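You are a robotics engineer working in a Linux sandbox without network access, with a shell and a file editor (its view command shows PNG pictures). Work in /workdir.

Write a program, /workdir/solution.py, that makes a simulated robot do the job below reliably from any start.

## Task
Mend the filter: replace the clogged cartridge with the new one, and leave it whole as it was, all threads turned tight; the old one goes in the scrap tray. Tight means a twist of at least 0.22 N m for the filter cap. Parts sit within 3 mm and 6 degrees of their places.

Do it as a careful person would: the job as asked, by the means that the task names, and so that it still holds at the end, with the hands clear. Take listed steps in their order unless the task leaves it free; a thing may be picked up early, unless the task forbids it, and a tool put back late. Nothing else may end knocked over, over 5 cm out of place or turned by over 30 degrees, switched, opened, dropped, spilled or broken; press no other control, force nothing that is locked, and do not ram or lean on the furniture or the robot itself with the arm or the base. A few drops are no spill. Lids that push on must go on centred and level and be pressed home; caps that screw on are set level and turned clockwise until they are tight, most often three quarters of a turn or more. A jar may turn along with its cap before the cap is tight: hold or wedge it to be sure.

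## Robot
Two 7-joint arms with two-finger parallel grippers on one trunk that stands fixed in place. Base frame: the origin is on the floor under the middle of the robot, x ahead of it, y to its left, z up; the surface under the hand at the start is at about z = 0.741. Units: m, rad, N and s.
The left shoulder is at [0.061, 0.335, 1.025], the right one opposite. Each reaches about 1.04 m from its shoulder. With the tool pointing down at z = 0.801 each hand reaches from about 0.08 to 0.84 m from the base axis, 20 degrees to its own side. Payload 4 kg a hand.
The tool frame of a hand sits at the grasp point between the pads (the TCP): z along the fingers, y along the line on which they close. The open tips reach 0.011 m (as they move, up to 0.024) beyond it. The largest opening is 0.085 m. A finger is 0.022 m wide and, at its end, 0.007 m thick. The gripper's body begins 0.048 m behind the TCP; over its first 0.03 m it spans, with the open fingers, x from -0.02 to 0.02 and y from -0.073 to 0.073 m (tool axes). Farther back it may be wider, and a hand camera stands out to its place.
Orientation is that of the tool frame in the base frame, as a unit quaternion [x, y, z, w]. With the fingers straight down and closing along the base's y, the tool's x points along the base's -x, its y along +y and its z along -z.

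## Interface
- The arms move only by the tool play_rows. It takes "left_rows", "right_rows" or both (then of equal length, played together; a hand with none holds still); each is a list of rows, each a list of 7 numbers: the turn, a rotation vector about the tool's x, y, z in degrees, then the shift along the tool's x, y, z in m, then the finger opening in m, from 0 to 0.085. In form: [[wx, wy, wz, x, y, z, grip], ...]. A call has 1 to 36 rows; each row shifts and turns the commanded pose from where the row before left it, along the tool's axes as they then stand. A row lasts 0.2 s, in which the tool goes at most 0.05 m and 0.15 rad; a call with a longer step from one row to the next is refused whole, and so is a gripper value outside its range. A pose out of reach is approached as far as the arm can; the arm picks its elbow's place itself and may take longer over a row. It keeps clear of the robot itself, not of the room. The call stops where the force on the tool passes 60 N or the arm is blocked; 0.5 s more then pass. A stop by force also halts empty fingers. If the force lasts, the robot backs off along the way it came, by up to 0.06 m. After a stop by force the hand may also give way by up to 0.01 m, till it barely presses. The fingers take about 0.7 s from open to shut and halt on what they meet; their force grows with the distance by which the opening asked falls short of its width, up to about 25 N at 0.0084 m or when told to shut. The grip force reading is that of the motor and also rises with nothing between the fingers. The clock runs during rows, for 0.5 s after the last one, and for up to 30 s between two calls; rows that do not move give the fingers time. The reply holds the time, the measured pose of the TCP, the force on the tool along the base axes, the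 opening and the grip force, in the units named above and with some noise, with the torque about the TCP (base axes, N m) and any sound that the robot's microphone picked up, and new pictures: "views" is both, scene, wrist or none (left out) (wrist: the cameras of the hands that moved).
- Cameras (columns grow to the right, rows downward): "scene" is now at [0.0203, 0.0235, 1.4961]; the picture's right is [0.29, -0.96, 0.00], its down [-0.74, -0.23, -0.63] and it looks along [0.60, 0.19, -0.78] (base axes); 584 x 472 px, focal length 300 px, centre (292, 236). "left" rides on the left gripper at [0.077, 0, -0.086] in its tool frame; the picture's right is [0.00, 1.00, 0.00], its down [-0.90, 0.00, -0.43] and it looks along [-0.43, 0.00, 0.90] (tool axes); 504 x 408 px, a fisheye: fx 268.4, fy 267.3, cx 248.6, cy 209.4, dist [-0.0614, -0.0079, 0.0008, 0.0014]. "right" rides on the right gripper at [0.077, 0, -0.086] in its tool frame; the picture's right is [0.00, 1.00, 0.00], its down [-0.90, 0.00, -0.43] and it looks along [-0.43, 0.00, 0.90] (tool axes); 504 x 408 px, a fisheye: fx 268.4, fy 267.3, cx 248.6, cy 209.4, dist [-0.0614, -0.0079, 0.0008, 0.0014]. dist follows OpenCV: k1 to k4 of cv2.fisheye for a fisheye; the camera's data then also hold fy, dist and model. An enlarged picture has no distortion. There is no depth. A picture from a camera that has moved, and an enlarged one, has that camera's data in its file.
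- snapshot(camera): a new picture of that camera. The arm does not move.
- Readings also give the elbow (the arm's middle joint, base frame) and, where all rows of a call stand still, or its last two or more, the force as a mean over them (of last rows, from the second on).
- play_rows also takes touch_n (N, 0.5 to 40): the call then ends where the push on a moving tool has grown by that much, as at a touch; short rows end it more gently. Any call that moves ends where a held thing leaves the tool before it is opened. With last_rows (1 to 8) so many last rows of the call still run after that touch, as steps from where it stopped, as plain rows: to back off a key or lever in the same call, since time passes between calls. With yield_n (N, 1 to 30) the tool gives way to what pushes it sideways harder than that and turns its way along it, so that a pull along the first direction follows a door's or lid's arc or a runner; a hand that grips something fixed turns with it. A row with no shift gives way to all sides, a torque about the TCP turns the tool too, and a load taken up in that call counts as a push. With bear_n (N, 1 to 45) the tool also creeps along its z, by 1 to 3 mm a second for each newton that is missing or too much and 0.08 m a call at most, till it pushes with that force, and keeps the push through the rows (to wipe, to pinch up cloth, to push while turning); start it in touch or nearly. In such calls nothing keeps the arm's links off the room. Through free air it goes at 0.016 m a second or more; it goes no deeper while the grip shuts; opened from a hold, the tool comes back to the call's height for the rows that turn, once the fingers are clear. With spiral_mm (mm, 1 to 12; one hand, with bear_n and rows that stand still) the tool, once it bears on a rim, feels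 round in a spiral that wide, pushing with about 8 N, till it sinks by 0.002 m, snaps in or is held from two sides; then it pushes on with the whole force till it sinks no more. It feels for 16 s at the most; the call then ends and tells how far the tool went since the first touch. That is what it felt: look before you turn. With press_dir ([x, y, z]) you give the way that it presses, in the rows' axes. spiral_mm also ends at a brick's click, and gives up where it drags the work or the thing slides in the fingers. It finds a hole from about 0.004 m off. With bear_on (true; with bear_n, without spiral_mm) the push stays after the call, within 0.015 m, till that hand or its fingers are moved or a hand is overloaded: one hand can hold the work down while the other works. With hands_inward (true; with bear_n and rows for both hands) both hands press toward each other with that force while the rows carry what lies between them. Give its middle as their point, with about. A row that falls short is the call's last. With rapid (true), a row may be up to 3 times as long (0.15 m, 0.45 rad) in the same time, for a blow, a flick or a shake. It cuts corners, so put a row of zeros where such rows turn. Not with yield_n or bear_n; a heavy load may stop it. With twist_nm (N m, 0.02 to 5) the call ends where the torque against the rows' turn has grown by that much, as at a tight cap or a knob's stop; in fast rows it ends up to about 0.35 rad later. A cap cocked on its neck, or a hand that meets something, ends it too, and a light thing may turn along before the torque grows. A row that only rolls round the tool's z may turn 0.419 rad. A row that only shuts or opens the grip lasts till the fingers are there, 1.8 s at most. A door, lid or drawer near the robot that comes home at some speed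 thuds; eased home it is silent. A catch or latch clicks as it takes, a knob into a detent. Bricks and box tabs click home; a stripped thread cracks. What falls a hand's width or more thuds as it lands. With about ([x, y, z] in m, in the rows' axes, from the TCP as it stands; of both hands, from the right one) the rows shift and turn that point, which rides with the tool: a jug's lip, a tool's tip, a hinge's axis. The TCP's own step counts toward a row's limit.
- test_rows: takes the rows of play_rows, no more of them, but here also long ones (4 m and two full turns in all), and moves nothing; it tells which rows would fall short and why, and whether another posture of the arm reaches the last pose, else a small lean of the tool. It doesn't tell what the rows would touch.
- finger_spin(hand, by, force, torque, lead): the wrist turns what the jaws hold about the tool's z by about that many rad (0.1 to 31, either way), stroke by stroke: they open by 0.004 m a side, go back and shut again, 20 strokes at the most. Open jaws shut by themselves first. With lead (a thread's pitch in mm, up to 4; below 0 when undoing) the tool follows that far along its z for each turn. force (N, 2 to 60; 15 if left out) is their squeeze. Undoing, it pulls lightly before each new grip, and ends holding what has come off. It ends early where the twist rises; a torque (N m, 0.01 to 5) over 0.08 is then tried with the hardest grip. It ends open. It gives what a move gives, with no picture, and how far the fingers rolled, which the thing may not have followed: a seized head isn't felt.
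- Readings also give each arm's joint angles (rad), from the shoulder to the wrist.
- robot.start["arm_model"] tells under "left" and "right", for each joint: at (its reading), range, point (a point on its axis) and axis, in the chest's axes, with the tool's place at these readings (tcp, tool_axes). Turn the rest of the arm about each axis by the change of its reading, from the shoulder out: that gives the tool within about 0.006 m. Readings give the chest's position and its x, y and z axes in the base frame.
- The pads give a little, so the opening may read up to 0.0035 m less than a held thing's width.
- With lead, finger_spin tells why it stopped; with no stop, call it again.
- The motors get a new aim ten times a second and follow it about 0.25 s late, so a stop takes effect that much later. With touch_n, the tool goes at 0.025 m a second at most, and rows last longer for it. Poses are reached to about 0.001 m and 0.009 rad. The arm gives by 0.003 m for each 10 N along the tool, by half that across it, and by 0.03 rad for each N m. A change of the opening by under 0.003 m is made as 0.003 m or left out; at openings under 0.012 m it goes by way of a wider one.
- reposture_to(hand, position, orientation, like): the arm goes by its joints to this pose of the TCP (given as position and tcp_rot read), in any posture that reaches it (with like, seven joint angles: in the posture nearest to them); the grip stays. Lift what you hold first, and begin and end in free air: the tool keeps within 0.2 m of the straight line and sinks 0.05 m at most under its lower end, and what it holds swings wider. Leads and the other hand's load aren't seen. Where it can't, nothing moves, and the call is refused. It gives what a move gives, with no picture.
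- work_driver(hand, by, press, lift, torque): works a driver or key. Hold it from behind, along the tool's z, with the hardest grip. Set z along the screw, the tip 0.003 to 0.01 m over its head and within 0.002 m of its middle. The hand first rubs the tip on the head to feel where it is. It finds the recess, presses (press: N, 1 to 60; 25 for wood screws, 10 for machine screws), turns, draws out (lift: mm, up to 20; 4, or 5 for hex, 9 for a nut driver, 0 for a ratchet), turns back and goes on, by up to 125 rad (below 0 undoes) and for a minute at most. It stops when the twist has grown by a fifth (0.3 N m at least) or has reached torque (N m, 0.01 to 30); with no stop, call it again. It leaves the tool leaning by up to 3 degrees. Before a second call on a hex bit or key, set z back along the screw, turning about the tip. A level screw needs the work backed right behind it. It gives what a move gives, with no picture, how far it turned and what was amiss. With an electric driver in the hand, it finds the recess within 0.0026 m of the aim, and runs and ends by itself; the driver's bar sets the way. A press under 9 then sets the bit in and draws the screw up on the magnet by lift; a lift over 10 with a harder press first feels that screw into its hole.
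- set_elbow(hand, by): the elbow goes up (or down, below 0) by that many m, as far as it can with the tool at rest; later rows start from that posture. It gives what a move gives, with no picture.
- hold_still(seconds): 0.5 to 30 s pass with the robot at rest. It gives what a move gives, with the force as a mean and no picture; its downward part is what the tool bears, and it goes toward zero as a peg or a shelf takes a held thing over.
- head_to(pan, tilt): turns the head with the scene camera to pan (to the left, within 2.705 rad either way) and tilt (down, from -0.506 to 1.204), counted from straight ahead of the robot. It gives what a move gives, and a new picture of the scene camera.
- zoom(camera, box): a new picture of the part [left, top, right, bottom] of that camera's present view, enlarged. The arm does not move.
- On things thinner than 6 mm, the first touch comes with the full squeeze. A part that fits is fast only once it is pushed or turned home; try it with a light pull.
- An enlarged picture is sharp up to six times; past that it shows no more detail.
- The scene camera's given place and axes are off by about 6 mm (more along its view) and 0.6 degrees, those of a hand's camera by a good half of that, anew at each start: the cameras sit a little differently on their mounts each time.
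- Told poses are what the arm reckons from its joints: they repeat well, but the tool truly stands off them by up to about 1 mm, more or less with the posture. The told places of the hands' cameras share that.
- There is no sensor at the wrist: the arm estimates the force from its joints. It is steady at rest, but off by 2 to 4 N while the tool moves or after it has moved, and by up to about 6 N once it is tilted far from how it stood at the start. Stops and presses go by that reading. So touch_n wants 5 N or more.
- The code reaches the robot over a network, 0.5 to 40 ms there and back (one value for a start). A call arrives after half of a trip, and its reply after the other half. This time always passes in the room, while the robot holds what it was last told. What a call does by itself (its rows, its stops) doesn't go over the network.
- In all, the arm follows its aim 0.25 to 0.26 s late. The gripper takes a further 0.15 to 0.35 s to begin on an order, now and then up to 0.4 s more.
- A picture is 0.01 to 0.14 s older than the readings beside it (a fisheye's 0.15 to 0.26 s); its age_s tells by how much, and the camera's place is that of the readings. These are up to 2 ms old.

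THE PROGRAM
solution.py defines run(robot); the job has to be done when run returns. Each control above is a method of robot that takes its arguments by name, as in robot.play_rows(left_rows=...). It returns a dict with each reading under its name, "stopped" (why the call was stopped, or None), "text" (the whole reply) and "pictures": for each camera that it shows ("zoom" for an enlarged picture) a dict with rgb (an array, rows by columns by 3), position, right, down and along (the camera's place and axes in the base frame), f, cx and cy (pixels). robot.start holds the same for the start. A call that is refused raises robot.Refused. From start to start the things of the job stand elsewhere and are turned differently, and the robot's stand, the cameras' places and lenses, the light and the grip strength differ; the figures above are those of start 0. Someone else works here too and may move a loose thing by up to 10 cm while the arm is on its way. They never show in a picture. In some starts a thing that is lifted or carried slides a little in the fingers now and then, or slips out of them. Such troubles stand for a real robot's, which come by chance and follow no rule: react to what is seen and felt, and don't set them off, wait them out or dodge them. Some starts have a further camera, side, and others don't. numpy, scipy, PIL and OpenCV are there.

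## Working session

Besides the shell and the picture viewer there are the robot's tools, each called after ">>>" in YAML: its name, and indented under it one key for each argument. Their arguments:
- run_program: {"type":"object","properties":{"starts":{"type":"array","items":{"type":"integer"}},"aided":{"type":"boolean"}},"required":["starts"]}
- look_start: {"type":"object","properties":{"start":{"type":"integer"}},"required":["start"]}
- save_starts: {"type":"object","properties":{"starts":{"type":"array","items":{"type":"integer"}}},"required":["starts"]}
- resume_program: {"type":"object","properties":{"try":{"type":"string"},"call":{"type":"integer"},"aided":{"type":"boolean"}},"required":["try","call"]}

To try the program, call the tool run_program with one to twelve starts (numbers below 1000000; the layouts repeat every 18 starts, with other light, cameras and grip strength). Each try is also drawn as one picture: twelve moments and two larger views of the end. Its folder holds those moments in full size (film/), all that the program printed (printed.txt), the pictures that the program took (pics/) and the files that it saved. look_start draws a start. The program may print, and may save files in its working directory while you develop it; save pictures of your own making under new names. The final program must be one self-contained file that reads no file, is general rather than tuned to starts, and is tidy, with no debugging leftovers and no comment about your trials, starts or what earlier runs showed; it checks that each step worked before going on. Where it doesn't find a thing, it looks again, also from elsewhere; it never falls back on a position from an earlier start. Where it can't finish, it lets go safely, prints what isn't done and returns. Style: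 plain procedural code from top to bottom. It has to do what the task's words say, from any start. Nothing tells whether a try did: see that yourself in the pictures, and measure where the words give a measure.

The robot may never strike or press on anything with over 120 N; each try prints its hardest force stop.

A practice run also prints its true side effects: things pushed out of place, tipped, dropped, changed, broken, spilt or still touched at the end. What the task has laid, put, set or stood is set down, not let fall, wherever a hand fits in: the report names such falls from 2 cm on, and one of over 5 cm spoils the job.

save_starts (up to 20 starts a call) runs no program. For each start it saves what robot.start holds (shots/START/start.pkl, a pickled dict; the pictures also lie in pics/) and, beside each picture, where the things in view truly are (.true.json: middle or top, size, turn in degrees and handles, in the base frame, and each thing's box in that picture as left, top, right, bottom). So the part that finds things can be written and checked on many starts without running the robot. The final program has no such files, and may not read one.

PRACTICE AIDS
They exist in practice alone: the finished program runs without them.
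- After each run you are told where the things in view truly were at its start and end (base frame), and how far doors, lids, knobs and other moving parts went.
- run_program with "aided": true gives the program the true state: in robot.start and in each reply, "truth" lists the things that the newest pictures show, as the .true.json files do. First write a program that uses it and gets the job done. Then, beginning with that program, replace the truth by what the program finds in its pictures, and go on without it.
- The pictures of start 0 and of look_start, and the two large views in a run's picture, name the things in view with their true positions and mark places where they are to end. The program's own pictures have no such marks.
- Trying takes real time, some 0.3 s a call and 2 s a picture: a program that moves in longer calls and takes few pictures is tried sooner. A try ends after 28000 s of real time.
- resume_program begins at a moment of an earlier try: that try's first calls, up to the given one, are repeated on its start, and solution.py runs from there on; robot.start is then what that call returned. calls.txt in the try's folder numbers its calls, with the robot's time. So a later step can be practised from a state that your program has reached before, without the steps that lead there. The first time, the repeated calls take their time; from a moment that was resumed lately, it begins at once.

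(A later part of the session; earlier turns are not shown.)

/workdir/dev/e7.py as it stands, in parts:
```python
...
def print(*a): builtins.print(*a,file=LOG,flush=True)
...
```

```bash
cd /workdir; f() { sed -E 's/ \[-?[0-9.]+, -?[0-9.]+, -?[0-9.]+, -?[0-9.]+\] F/ F/; s/ scrap.*//; s/go \[[^]]*\] \|//' $1 | grep -v '>>\|^      q'; }; f runs/009_start3/log.txt | grep 'screw\|still' | sed -E 's/stopped in row//; s/ w .* (.*) \(.*/ \1/' | awk 'NR%3==0 || NR>95' | cut -c1-110; grep -A1 pull runs/009_start3/log.txt | tail -1; for s in 10 11; do f runs/009_start$s/log.txt | tail -9 | head -7| cut -c1-150; done
```

```text
screw 1 | t 233.2 [0.523, 0.0723, 0.903] F [-0.6, -1.7, 0.0] T [0.28, 0.09, -0.02] w 0.0581 27.7 None
screw 4 | t 263.1 [0.5236, 0.0729, 0.903] F [0.3, 1.9, 0.4] T [0.17, 0.18, -0.16] w 0.0581 27.7 None
screw 6 | t 293.5 [0.5238, 0.0725, 0.9021] F [1.5, 0.6, 0.1] T [0.12, -0.31, -0.01] w 0.0581 27.9 None
screw 8 | t 326.3 [0.5236, 0.0721, 0.9029] F [-0.3, 0.4, 1.4] T [0.19, 0.06, -0.39] 4
screw 8 | t 329.1 [0.5242, 0.0726, 0.903] F [-0.8, -0.4, 0.1] T [0.19, -0.15, -0.14] 2
screw 8 | t 331.9 [0.5247, 0.0731, 0.903] F [0.2, -0.1, -0.7] T [0.28, 0.14, -0.56] 2
screw 8 | t 334.6 [0.5253, 0.0736, 0.9029] F [-1.0, -0.5, 0.0] T [0.3, -0.18, -0.62] 3
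screw 8 | t 337.5 [0.5256, 0.0736, 0.9029] F [-0.4, 1.4, 0.0] T [0.02, 0.29, -0.71] 2
screw 8 | t 340.3 [0.5255, 0.0734, 0.9029] F [-1.3, -0.8, 0.8] T [0.26, 0.17, -0.64] 3
screw 8 | t 343.1 [0.5264, 0.0738, 0.9028] F [-0.4, 0.9, 0.9] T [0.1, -0.04, -0.69] 2
screw 8 | t 345.9 [0.5265, 0.0738, 0.903] F [-1.0, 0.7, -0.7] T [-0.14, -0.13, -0.35] 2
screw 8 | t 348.7 [0.5272, 0.0739, 0.9029] F [-2.4, -0.1, -0.2] T [0.16, -0.32, -0.49] 3
screw 8 | t 351.4 [0.5276, 0.0739, 0.9028] F [-0.9, 1.0, -0.7] T [0.08, -0.12, -0.55] 2
screw 8 | t 354.2 [0.5281, 0.0739, 0.9028] F [-0.7, -0.2, -0.5] T [0.09, -0.25, -0.5] 2
screw 8 | t 357.0 [0.528, 0.0738, 0.9028] F [-1.1, -1.1, 0.2] T [0.29, -0.04, -0.48] 2
screw 8 | t 359.8 [0.5285, 0.0736, 0.9028] F [-1.3, 0.0, 0.0] T [0.1, -0.07, -0.71] 2
screw 8 | t 362.7 [0.5293, 0.0732, 0.9028] F [-0.6, -1.0, -0.1] T [0.32, -0.17, -0.78] 2
screw 8 | t 365.6 [0.5296, 0.0728, 0.9031] F [-1.3, -0.1, 0.3] T [0.1, 0.06, -0.86] 3
screw 8 | t 368.4 [0.5297, 0.0724, 0.9032] F [-1.3, 0.1, -0.2] T [0.02, -0.02, -0.66] 2
screw 8 | t 371.2 [0.5295, 0.0722, 0.9032] F [-0.5, -0.8, -0.6] T [0.24, -0.09, -0.54] 2
screw 8 | t 373.9 [0.5299, 0.0719, 0.9032] F [-0.2, -1.0, 0.6] T [0.27, 0.02, -0.4] 2
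screw 8 | t 376.6 [0.5319, 0.0713, 0.9031] F [0.0, -0.7, -0.7] T [0.15, -0.24, -0.31] 2
screw 8 | t 379.3 [0.5331, 0.0712, 0.9032] F [2.0, -1.2, -0.8] T [0.19, -0.01, -0.31] 2
screw 8 | t 382.0 [0.5347, 0.0706, 0.9033] F [1.1, -0.7, 0.4] T [-0.23, -0.06, -0.39] 2
screw 8 | t 385.0 [0.5365, 0.0666, 0.9041] F [2.5, -0.9, 0.0] T [-0.1, 0.09, -0.41] 3
screw 8 | t 387.8 [0.5369, 0.0643, 0.9046] F [0.0, -2.2, 0.1] T [0.22, 0.09, -0.53] 2
screw 8 | t 393.0 [0.5444, 0.0507, 0.9092] F [3.2, -5.7, -3.2] T [0.04, -0.12, 0.07] 8
screw 9 | t 414.3 [0.5418, 0.0438, 0.9122] F [1.4, -6.1, 0.0] T [0.2, 0.01, -0.09] w 0.0 23.3 None
still | t 422.4 [0.5418, 0.047, 0.9126] F [-0.8, -1.1, 0.6] T [0.12, 0.0, -0.05] w 0.0726 0.2 None
still | t 426.6 [0.5418, 0.047, 0.9126] F [-0.9, -1.2, 0.7] T [0.13, 0.01, -0.05] w 0.0806 0.1 None
      q [1.086, 0.874, 1.155, 1.433, -0.803, 1.354, -0.96]
pull | t 81.7 [0.4686, 0.067, 0.9093] F [-2.8, -3.3, -6.5] T [0.25, -0.08, 0.08] w 0.0576 21.6 None
pull | t 89.6 [0.4693, 0.068, 0.9135] F [0.3, -1.8, 0.0] T [0.24, 0.15, 0.16] w 0.0576 21.4 None
 t 90.5 [0.4695, 0.0683, 0.9291] F [-0.5, 0.4, -0.9] T [0.01, 0.1, 0.08] w 0.0576 21.6 None
     cap[0.47, 0.069, 0.912] -85 t0; bowl[0.469, 0.068, 0.838] -86 t0; clogged[0.469, 0.068, 0.834] -86 t0; new[0.511, 0.247, 0.794] -76 t0;
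 t 94.8 [0.3408, -0.0116, 0.9331] F [-0.5, 0.7, 0.7] T [0.03, 0.11, 0.04] w 0.0343 2.3 stopped in row 15 (l
 t 98.7 [0.2903, -0.0116, 0.9799] F [-0.5, -1.5, -0.2] T [0.36, -0.03, 0.05] w 0.0852 0.0 None
     cap[0.341, -0.058, 0.768] 180 t0; bowl[0.469, 0.068, 0.838] -86 t0; clogged[0.469, 0.068, 0.834] -86 t0; new[0.511, 0.247, 0.794] -76 t0;
 t 126.8 [0.4964, 0.0003, 0.9214] F [-1.4, -0.4, 1.1] T [0.11, -0.19, -0.03] w 0.0799 0.1 None
     cap[0.366, -0.081, 0.765] 167 t0; bowl[0.367, 0.03, 0.794] -99 t0; clogged[0.496, 0.0, 0.83] -91 t0; new[0.401, 0.164, 0.79] 159 t0;
 t 129.3 [0.496, 0.0006, 0.856] F [-0.6, -0.7, 0.8] T [0.19, -0.17, 0.13] w 0.0652 0.0 None
grip 0.000 | t 130.7 [0.496, 0.0004, 0.8566] F [-0.3, -0.7, 0.6] T [0.24, -0.15, 0.12] w 0.0396 42.0 None
 t 132.7 [0.496, -0.0001, 0.9572] F [-0.1, -1.0, -0.1] T [0.21, -0.16, 0.12] w 0.0 33.5 stopped in row 8 (le
 t 136.6 [0.4454, -0.0002, 0.9798] F [-0.8, -0.3, 0.5] T [0.14, -0.04, 0.14] w 0.0853 0.1 None
     cap[0.366, -0.081, 0.765] 167 t0; bowl[0.367, 0.03, 0.794] -99 t0; clogged[0.497, 0.0, 0.83] -78 t0; new[0.401, 0.164, 0.79] 159 t0;
```

```bash
cd /workdir; cat > dev/data.py <<'E'
import pickle,glob,cv2,numpy as np
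def load(pat):
    out=[]
    for f in sorted(glob.glob(f'/workdir/runs/{pat}/data.pkl')):
        for d in pickle.load(open(f,'rb')):
            d['run']=f.split('/')[-2]; d['cam']['rgb']=cv2.imdecode(d['cam']['rgb'],1)
            d['T']={t['name']:t for t in (d['truth'] or []) if 'centre' in t}; out.append(d)
    return out
def sheet(ims,cols,name='/workdir/pics/a.png',w=None,labels=None):
    w=w or min(1800//cols,max(i.shape[1] for i in ims))
    ims=[cv2.resize(i if i.ndim==3 else np.dstack([i]*3),(w,i.shape[0]*w//i.shape[1]),interpolation=cv2.INTER_AREA) for i in ims]
    h=max(i.shape[0] for i in ims); W=np.zeros((h*((len(ims)+cols-1)//cols),w*cols,3),np.uint8)
    for k,i in enumerate(ims):
        i=np.ascontiguousarray(i)
        if labels: cv2.putText(i,str(labels[k]),(2,12),0,0.42,(255,255,0),1,cv2.LINE_AA)
        W[k//cols*h:k//cols*h+i.shape[0],k%cols*w:k%cols*w+w]=i
    cv2.imwrite(name,W[...,::-1])
E
cd dev; python3 -c "
from data import *
D=load('009*')
nm={'cap':'filter cap','bowl':'filter bowl','old':'clogged cartridge','new':'new cartridge'}
cur=None
for d in D:
    if ('held' in d['tag'] or '_in' in d['tag'] or 'set' in d['tag']) and not d['tag'].endswith('_z'):
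        t=d['T'][nm[d['tag'].split('_')[0]]]; p,R=d['pose']; o=np.array(t['centre'])-p; x=np.cross([0,0,1],R[:,1])
        if d['run']!=cur: cur=d['run']; print('\n',cur,end=' ')
        print(d['tag'],'%.0f,%.0f,%.0f t%d;'%(o@x*1e3,o@R[:,1]*1e3,o[2]*1e3,t['tilt']),end=' ')
S=[d for d in D if d['run']=='009_start3' and not d['tag'].endswith('_z')]
sheet([d['cam']['rgb'] for d in S],6,labels=[d['tag'] for d in S])
"
```

```text
 009_start1 cap_held 1,0,-16 t0; cap_held2 1,-1,-16 t0; bowl_held 1,-1,-28 t0; bowl_held2 0,-1,-28 t0; old_held 1,-0,-28 t0; old_held2 0,0,-28 t0; new_held 1,-0,-27 t0; new_in 0,-0,-27 t1; bowl_held3 0,-0,-28 t1; bowl_in 1,-0,-29 t1; cap_held3 -1,0,-15 t0; cap_set -1,0,-15 t0; 
 009_start10 cap_held 1,0,-17 t0; 
 009_start11 cap_held 0,-0,-16 t0; cap_held2 1,-0,-16 t1; bowl_held 1,0,-27 t1; bowl_held2 1,-0,-27 t0; 
 009_start2 cap_held 1,-1,-15 t1; cap_held2 -1,-0,-15 t0; bowl_held 0,-1,-29 t0; bowl_held2 1,-1,-28 t0; old_held 1,-1,-26 t0; old_held2 0,0,-27 t0; new_held 0,-1,-27 t1; new_in 0,-0,-27 t0; bowl_held3 1,0,-29 t0; bowl_in 1,0,-28 t0; cap_held3 1,-1,-16 t0; cap_set 1,-1,-16 t0; 
 009_start3 cap_held 1,-0,-16 t1; cap_held2 1,-0,-16 t1; bowl_held -0,-0,-28 t1; bowl_held2 1,-0,-29 t1; old_held -1,-0,-27 t0; old_held2 -1,-0,-27 t0; new_held 0,-0,-28 t0; new_in -1,0,-27 t0; bowl_held3 1,0,-30 t0; bowl_in 0,-1,-29 t0; cap_held3 -0,0,-15 t0; cap_set 0,1,-15 t0; 
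 009_start4 cap_held 1,-0,-17 t0; cap_held2 1,0,-17 t0; bowl_held -0,-0,-28 t0; bowl_held2 -0,0,-28 t0; old_held 0,-0,-27 t0; old_held2 -1,0,-27 t0; new_held -1,-0,-27 t0; new_in -1,0,-27 t0; bowl_held3 -0,0,-28 t0; bowl_in 0,0,-28 t1; cap_held3 1,-0,-15 t0; cap_set 1,-0,-14 t0; 
 009_start6 cap_held 1,-0,-16 t0; cap_held2 -0,-0,-16 t0; bowl_held 0,-0,-29 t1; bowl_held2 1,-0,-29 t0; old_held 0,-1,-27 t0; old_held2 0,-1,-28 t0; new_held 1,-1,-27 t0; new_in 1,-0,-27 t1; bowl_held3 -0,-1,-27 t1; bowl_in -0,-0,-27 t0; cap_held3 3,-0,-15 t1; cap_set 2,-0,-15 t0; 
 009_start9 cap_held -0,-0,-16 t1; cap_held2 0,1,-15 t0; bowl_held 0,1,-28 t0; bowl_held2 1,-0,-28 t1; old_held 0,0,-27 t0; old_held2 -1,0,-28 t0; new_held 1,1,-26 t0; new_in 1,0,-27 t0; bowl_held3 -0,0,-28 t0; bowl_in -0,0,-28 t0; cap_held3 -1,-0,-16 t0; cap_set -0,-0,-16 t0; 
```

View /workdir/pics/a.png

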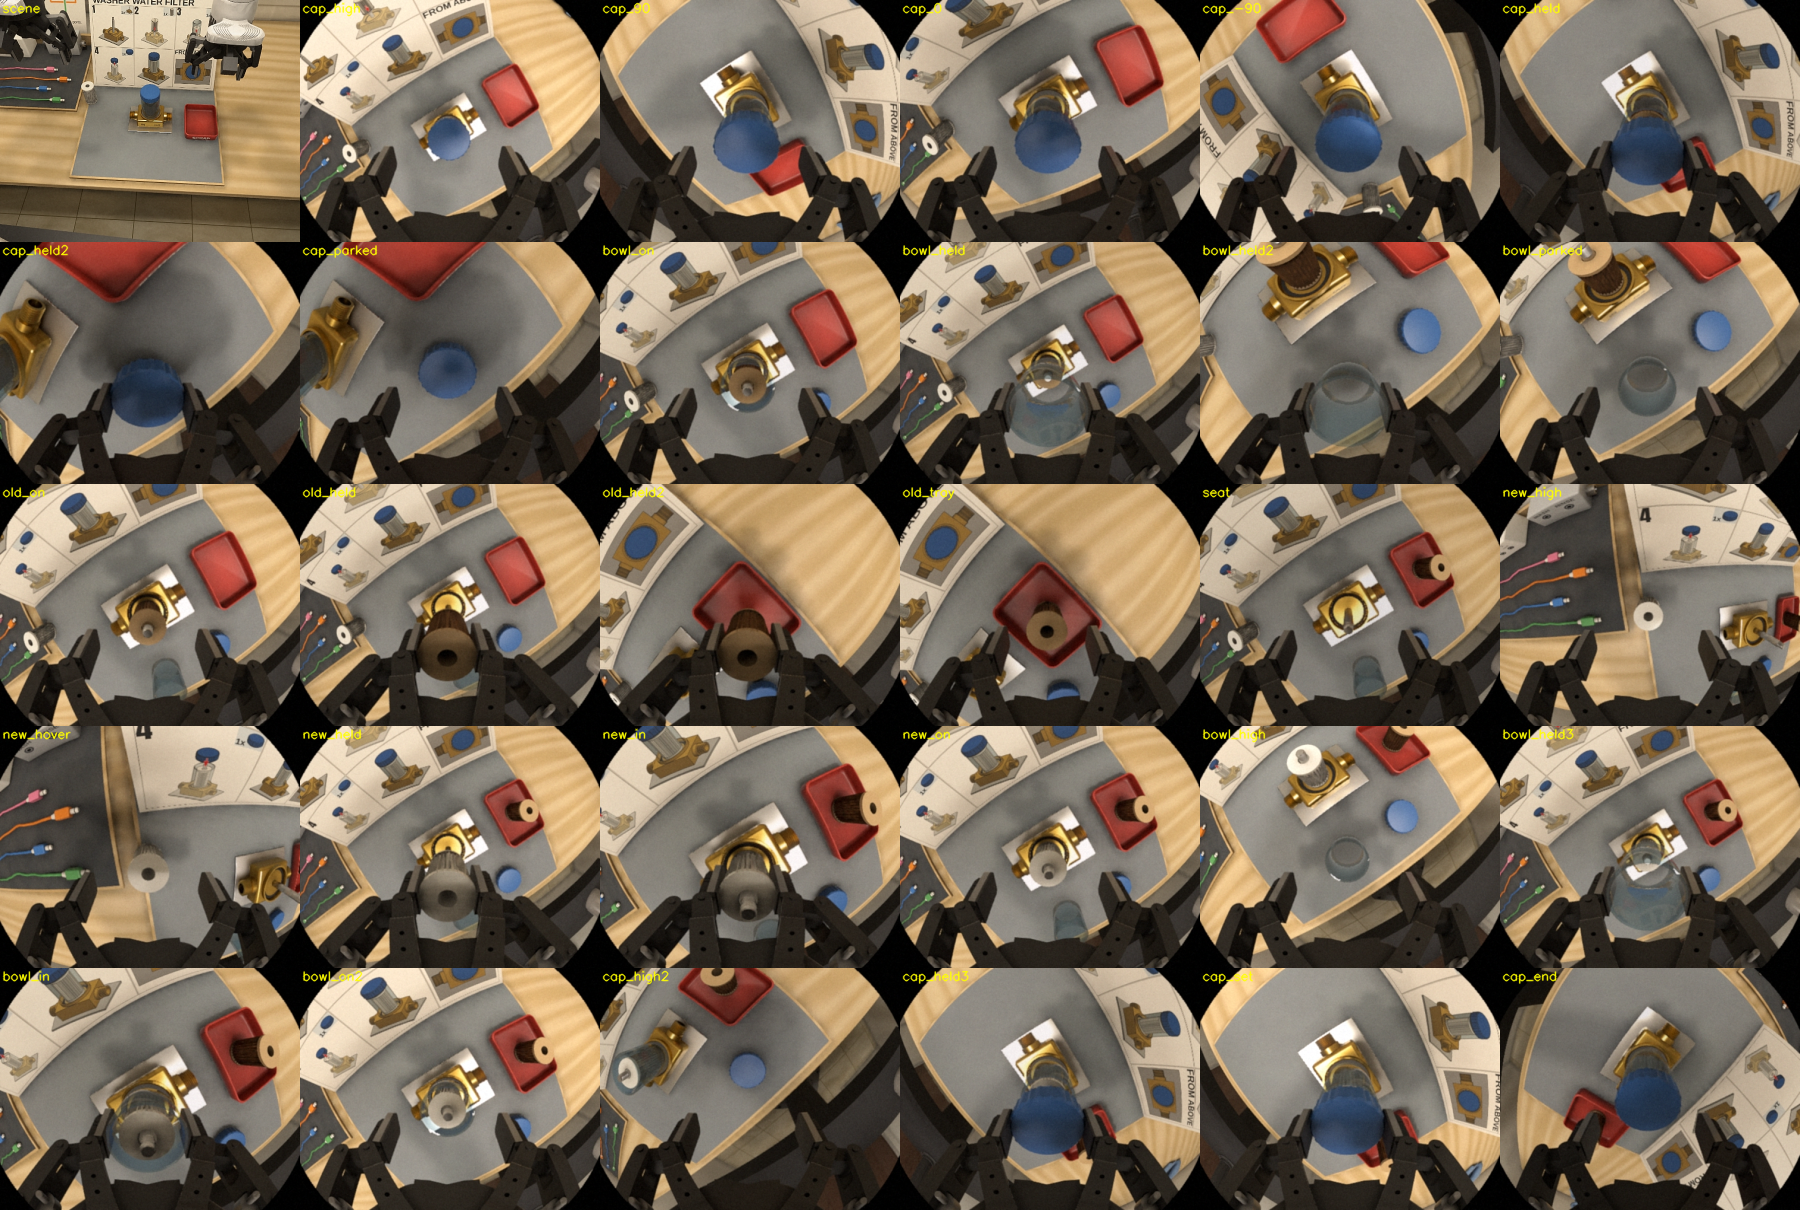

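```bash
cd /workdir/dev; python3 -c "
from data import *
D=load('009_start[46]')
tags=['cap_high_z','cap_0_z','cap_held3_z','seat_z','new_hover_z','new_held_z','new_on_z','bowl_parked_z','bowl_held3_z','bowl_on2_z']
S=[[d for d in D if d['tag']==t][i%2] for i,t in enumerate(tags)]
sheet([d['cam']['rgb'] for d in S],5,labels=[d['tag'] for d in S])
"
```

```text
(no output)
```

View /workdir/pics/a.png

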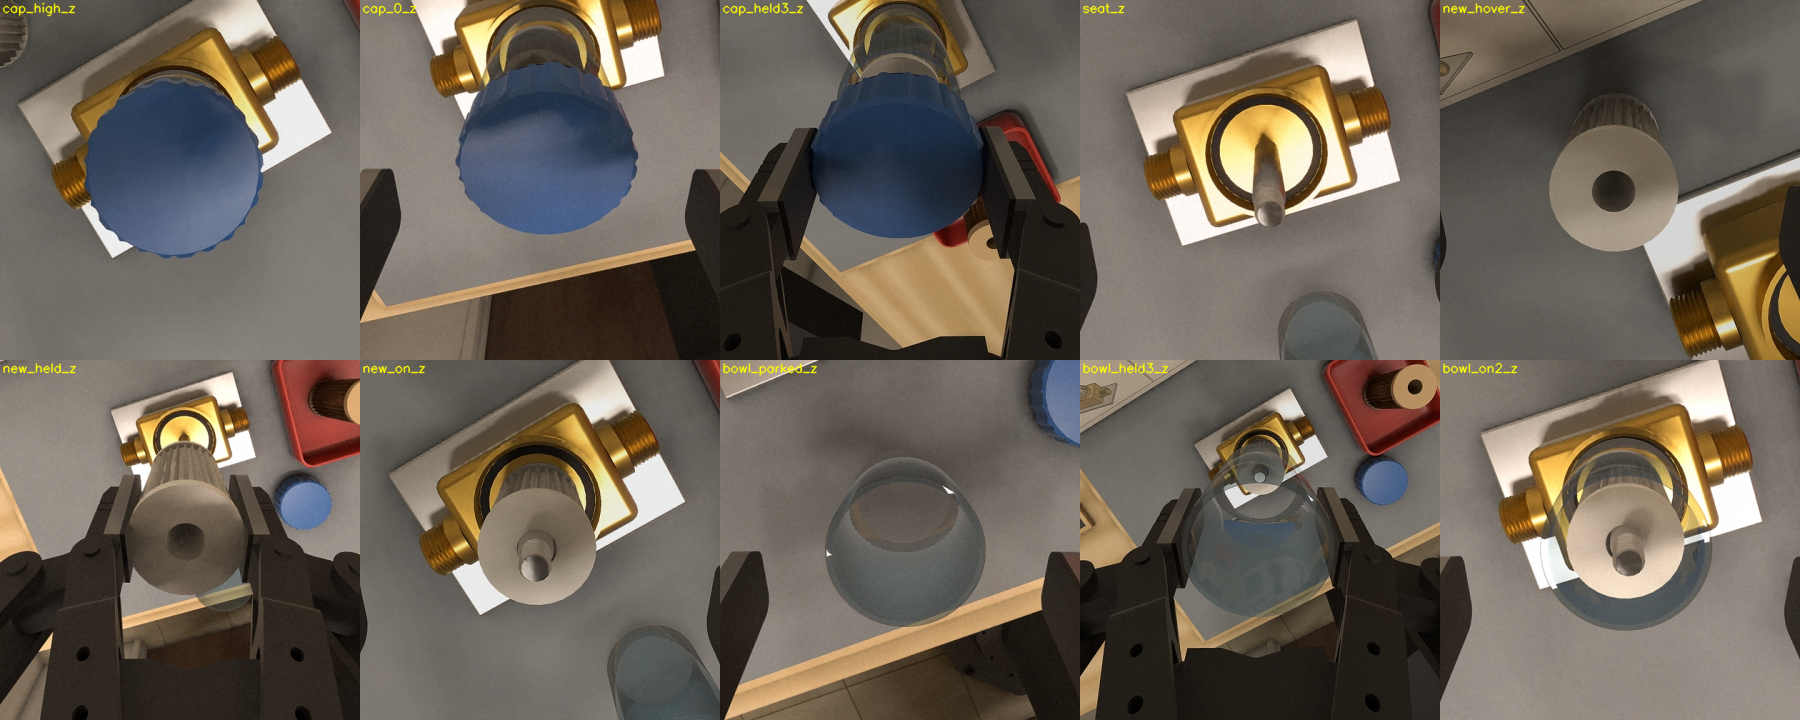

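```bash
cd /workdir && ls && ls dev runs && cat dev/base.py && cat dev/data.py
```

```text
dev
last.sh
mont.py
pics
runs
shots
show.py
solution.py
start0
dev:
base.py
data.py
e1.py
e2.py
e3.py
e4.py
e5.py
e6.py
e7.py

runs:
002_start0
003_start0
004_start0
005_start0
006_start0
007_start0
007_start1
007_start2
007_start3
007_start7
007_start8
008_start1
009_start1
009_start10
009_start11
009_start2
009_start3
009_start4
009_start6
009_start9
import numpy as np, cv2, pickle
from scipy.spatial.transform import Rotation as Rot
DOWN = np.array([[-1.,0,0],[0,1,0],[0,0,-1]])
S = {}
def note(r):
    S['r']=r; return r
def pose(h):
    r=S['r']; return np.array(r[h+'_position']), Rot.from_quat(r[h+'_tcp_rot']).as_matrix()
def down(yaw=0): return Rot.from_euler('z',yaw,degrees=True).as_matrix()@DOWN
def mkrows(p0,R0,p1,R1,g,step=0.04,turn=0.13):
    rv=Rot.from_matrix(R0.T@R1).as_rotvec()
    n=int(max(1,np.ceil(np.linalg.norm(p1-p0)/step),np.ceil(np.linalg.norm(rv)/turn)))
    rows=[];R=R0
    for i in range(n):
        rows.append([*np.degrees(rv/n),*(R.T@(p1-p0)/n),g]); R=R@Rot.from_rotvec(rv/n).as_matrix()
    return [[float(x) for x in r] for r in rows]
def go(robot,h,p,R=None,g=None,step=0.04,**kw):
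    p0,R0=pose(h)
    if R is None: R=S.get(h+'R',DOWN)
    S[h+'R']=R
    if g is None: g=S.get(h+'g',0.085)
    S[h+'g']=g
    rows=mkrows(p0,R0,np.array(p,float),R,g,step)
    while rows:
        r=note(robot.play_rows(**{h+'_rows':rows[:36]},**kw)); rows=rows[36:]
        if r['stopped']: break
    rep(h,'go '+str(np.round(p,4)))
    return r
def grip(robot,h,g,**kw):
    S[h+'g']=g
    r=note(robot.play_rows(**{h+'_rows':[[0,0,0,0,0,0,g]]},**kw)); rep(h,'grip %.3f'%g); return r
def rep(h,t=''):
    r=S['r']; print(t,'| t',r['time_s'],r[h+'_position'],r[h+'_tcp_rot'],'F',r[h+'_wrist_force'],'T',r[h+'_torque'],'w',r[h+'_grip_width'],r[h+'_gripper_force'],str(r['stopped'])[:20])
def truth(r):
    return {t['name']:t for t in r['truth'] if 'centre' in t} if isinstance(r['truth'],list) else {t['name']:t for t in r['truth']['things'] if 'centre' in t}
def project(c,P):
    P=np.atleast_2d(P)-c['position']; x,y,z=P@c['right'],P@c['down'],P@c['along']
    if c.get('model')=='fisheye':
        r=np.hypot(x,y); th=np.arctan2(r,z); k=c['dist']; d=th*(1+k[0]*th**2+k[1]*th**4+k[2]*th**6+k[3]*th**8)/np.maximum(r,1e-9)
    else: d=1/z
    return np.stack([c['cx']+c['f']*x*d,c['cy']+c.get('fy',c['f'])*y*d],-1)
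def zoomat(robot,name,c,P,half):
    u,v=project(c,P)[0]; H,W=c['rgb'].shape[:2]
    return robot.zoom(camera=name,box=[int(max(0,u-half)),int(max(0,v-half)),int(min(W,u+half)),int(min(H,v+half))])
def tr(r,names=('filter cap','filter body','filter bowl')):
    T=truth(r)
    print('    ',*[f"{n.replace('filter ','').split()[0]}{T[n]['centre']} {T[n]['yaw']:.0f} t{T[n]['tilt']};" for n in names if n in T])
import pickle,glob,cv2,numpy as np
def load(pat):
    out=[]
    for f in sorted(glob.glob(f'/workdir/runs/{pat}/data.pkl')):
        for d in pickle.load(open(f,'rb')):
            d['run']=f.split('/')[-2]; d['cam']['rgb']=cv2.imdecode(d['cam']['rgb'],1)
            d['T']={t['name']:t for t in (d['truth'] or []) if 'centre' in t}; out.append(d)
    return out
def sheet(ims,cols,name='/workdir/pics/a.png',w=None,labels=None):
    w=w or min(1800//cols,max(i.shape[1] for i in ims))
    ims=[cv2.resize(i if i.ndim==3 else np.dstack([i]*3),(w,i.shape[0]*w//i.shape[1]),interpolation=cv2.INTER_AREA) for i in ims]
    h=max(i.shape[0] for i in ims); W=np.zeros((h*((len(ims)+cols-1)//cols),w*cols,3),np.uint8)
    for k,i in enumerate(ims):
        i=np.ascontiguousarray(i)
        if labels: cv2.putText(i,str(labels[k]),(2,12),0,0.42,(255,255,0),1,cv2.LINE_AA)
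        W[k//cols*h:k//cols*h+i.shape[0],k%cols*w:k%cols*w+w]=i
    cv2.imwrite(name,W[...,::-1])
```

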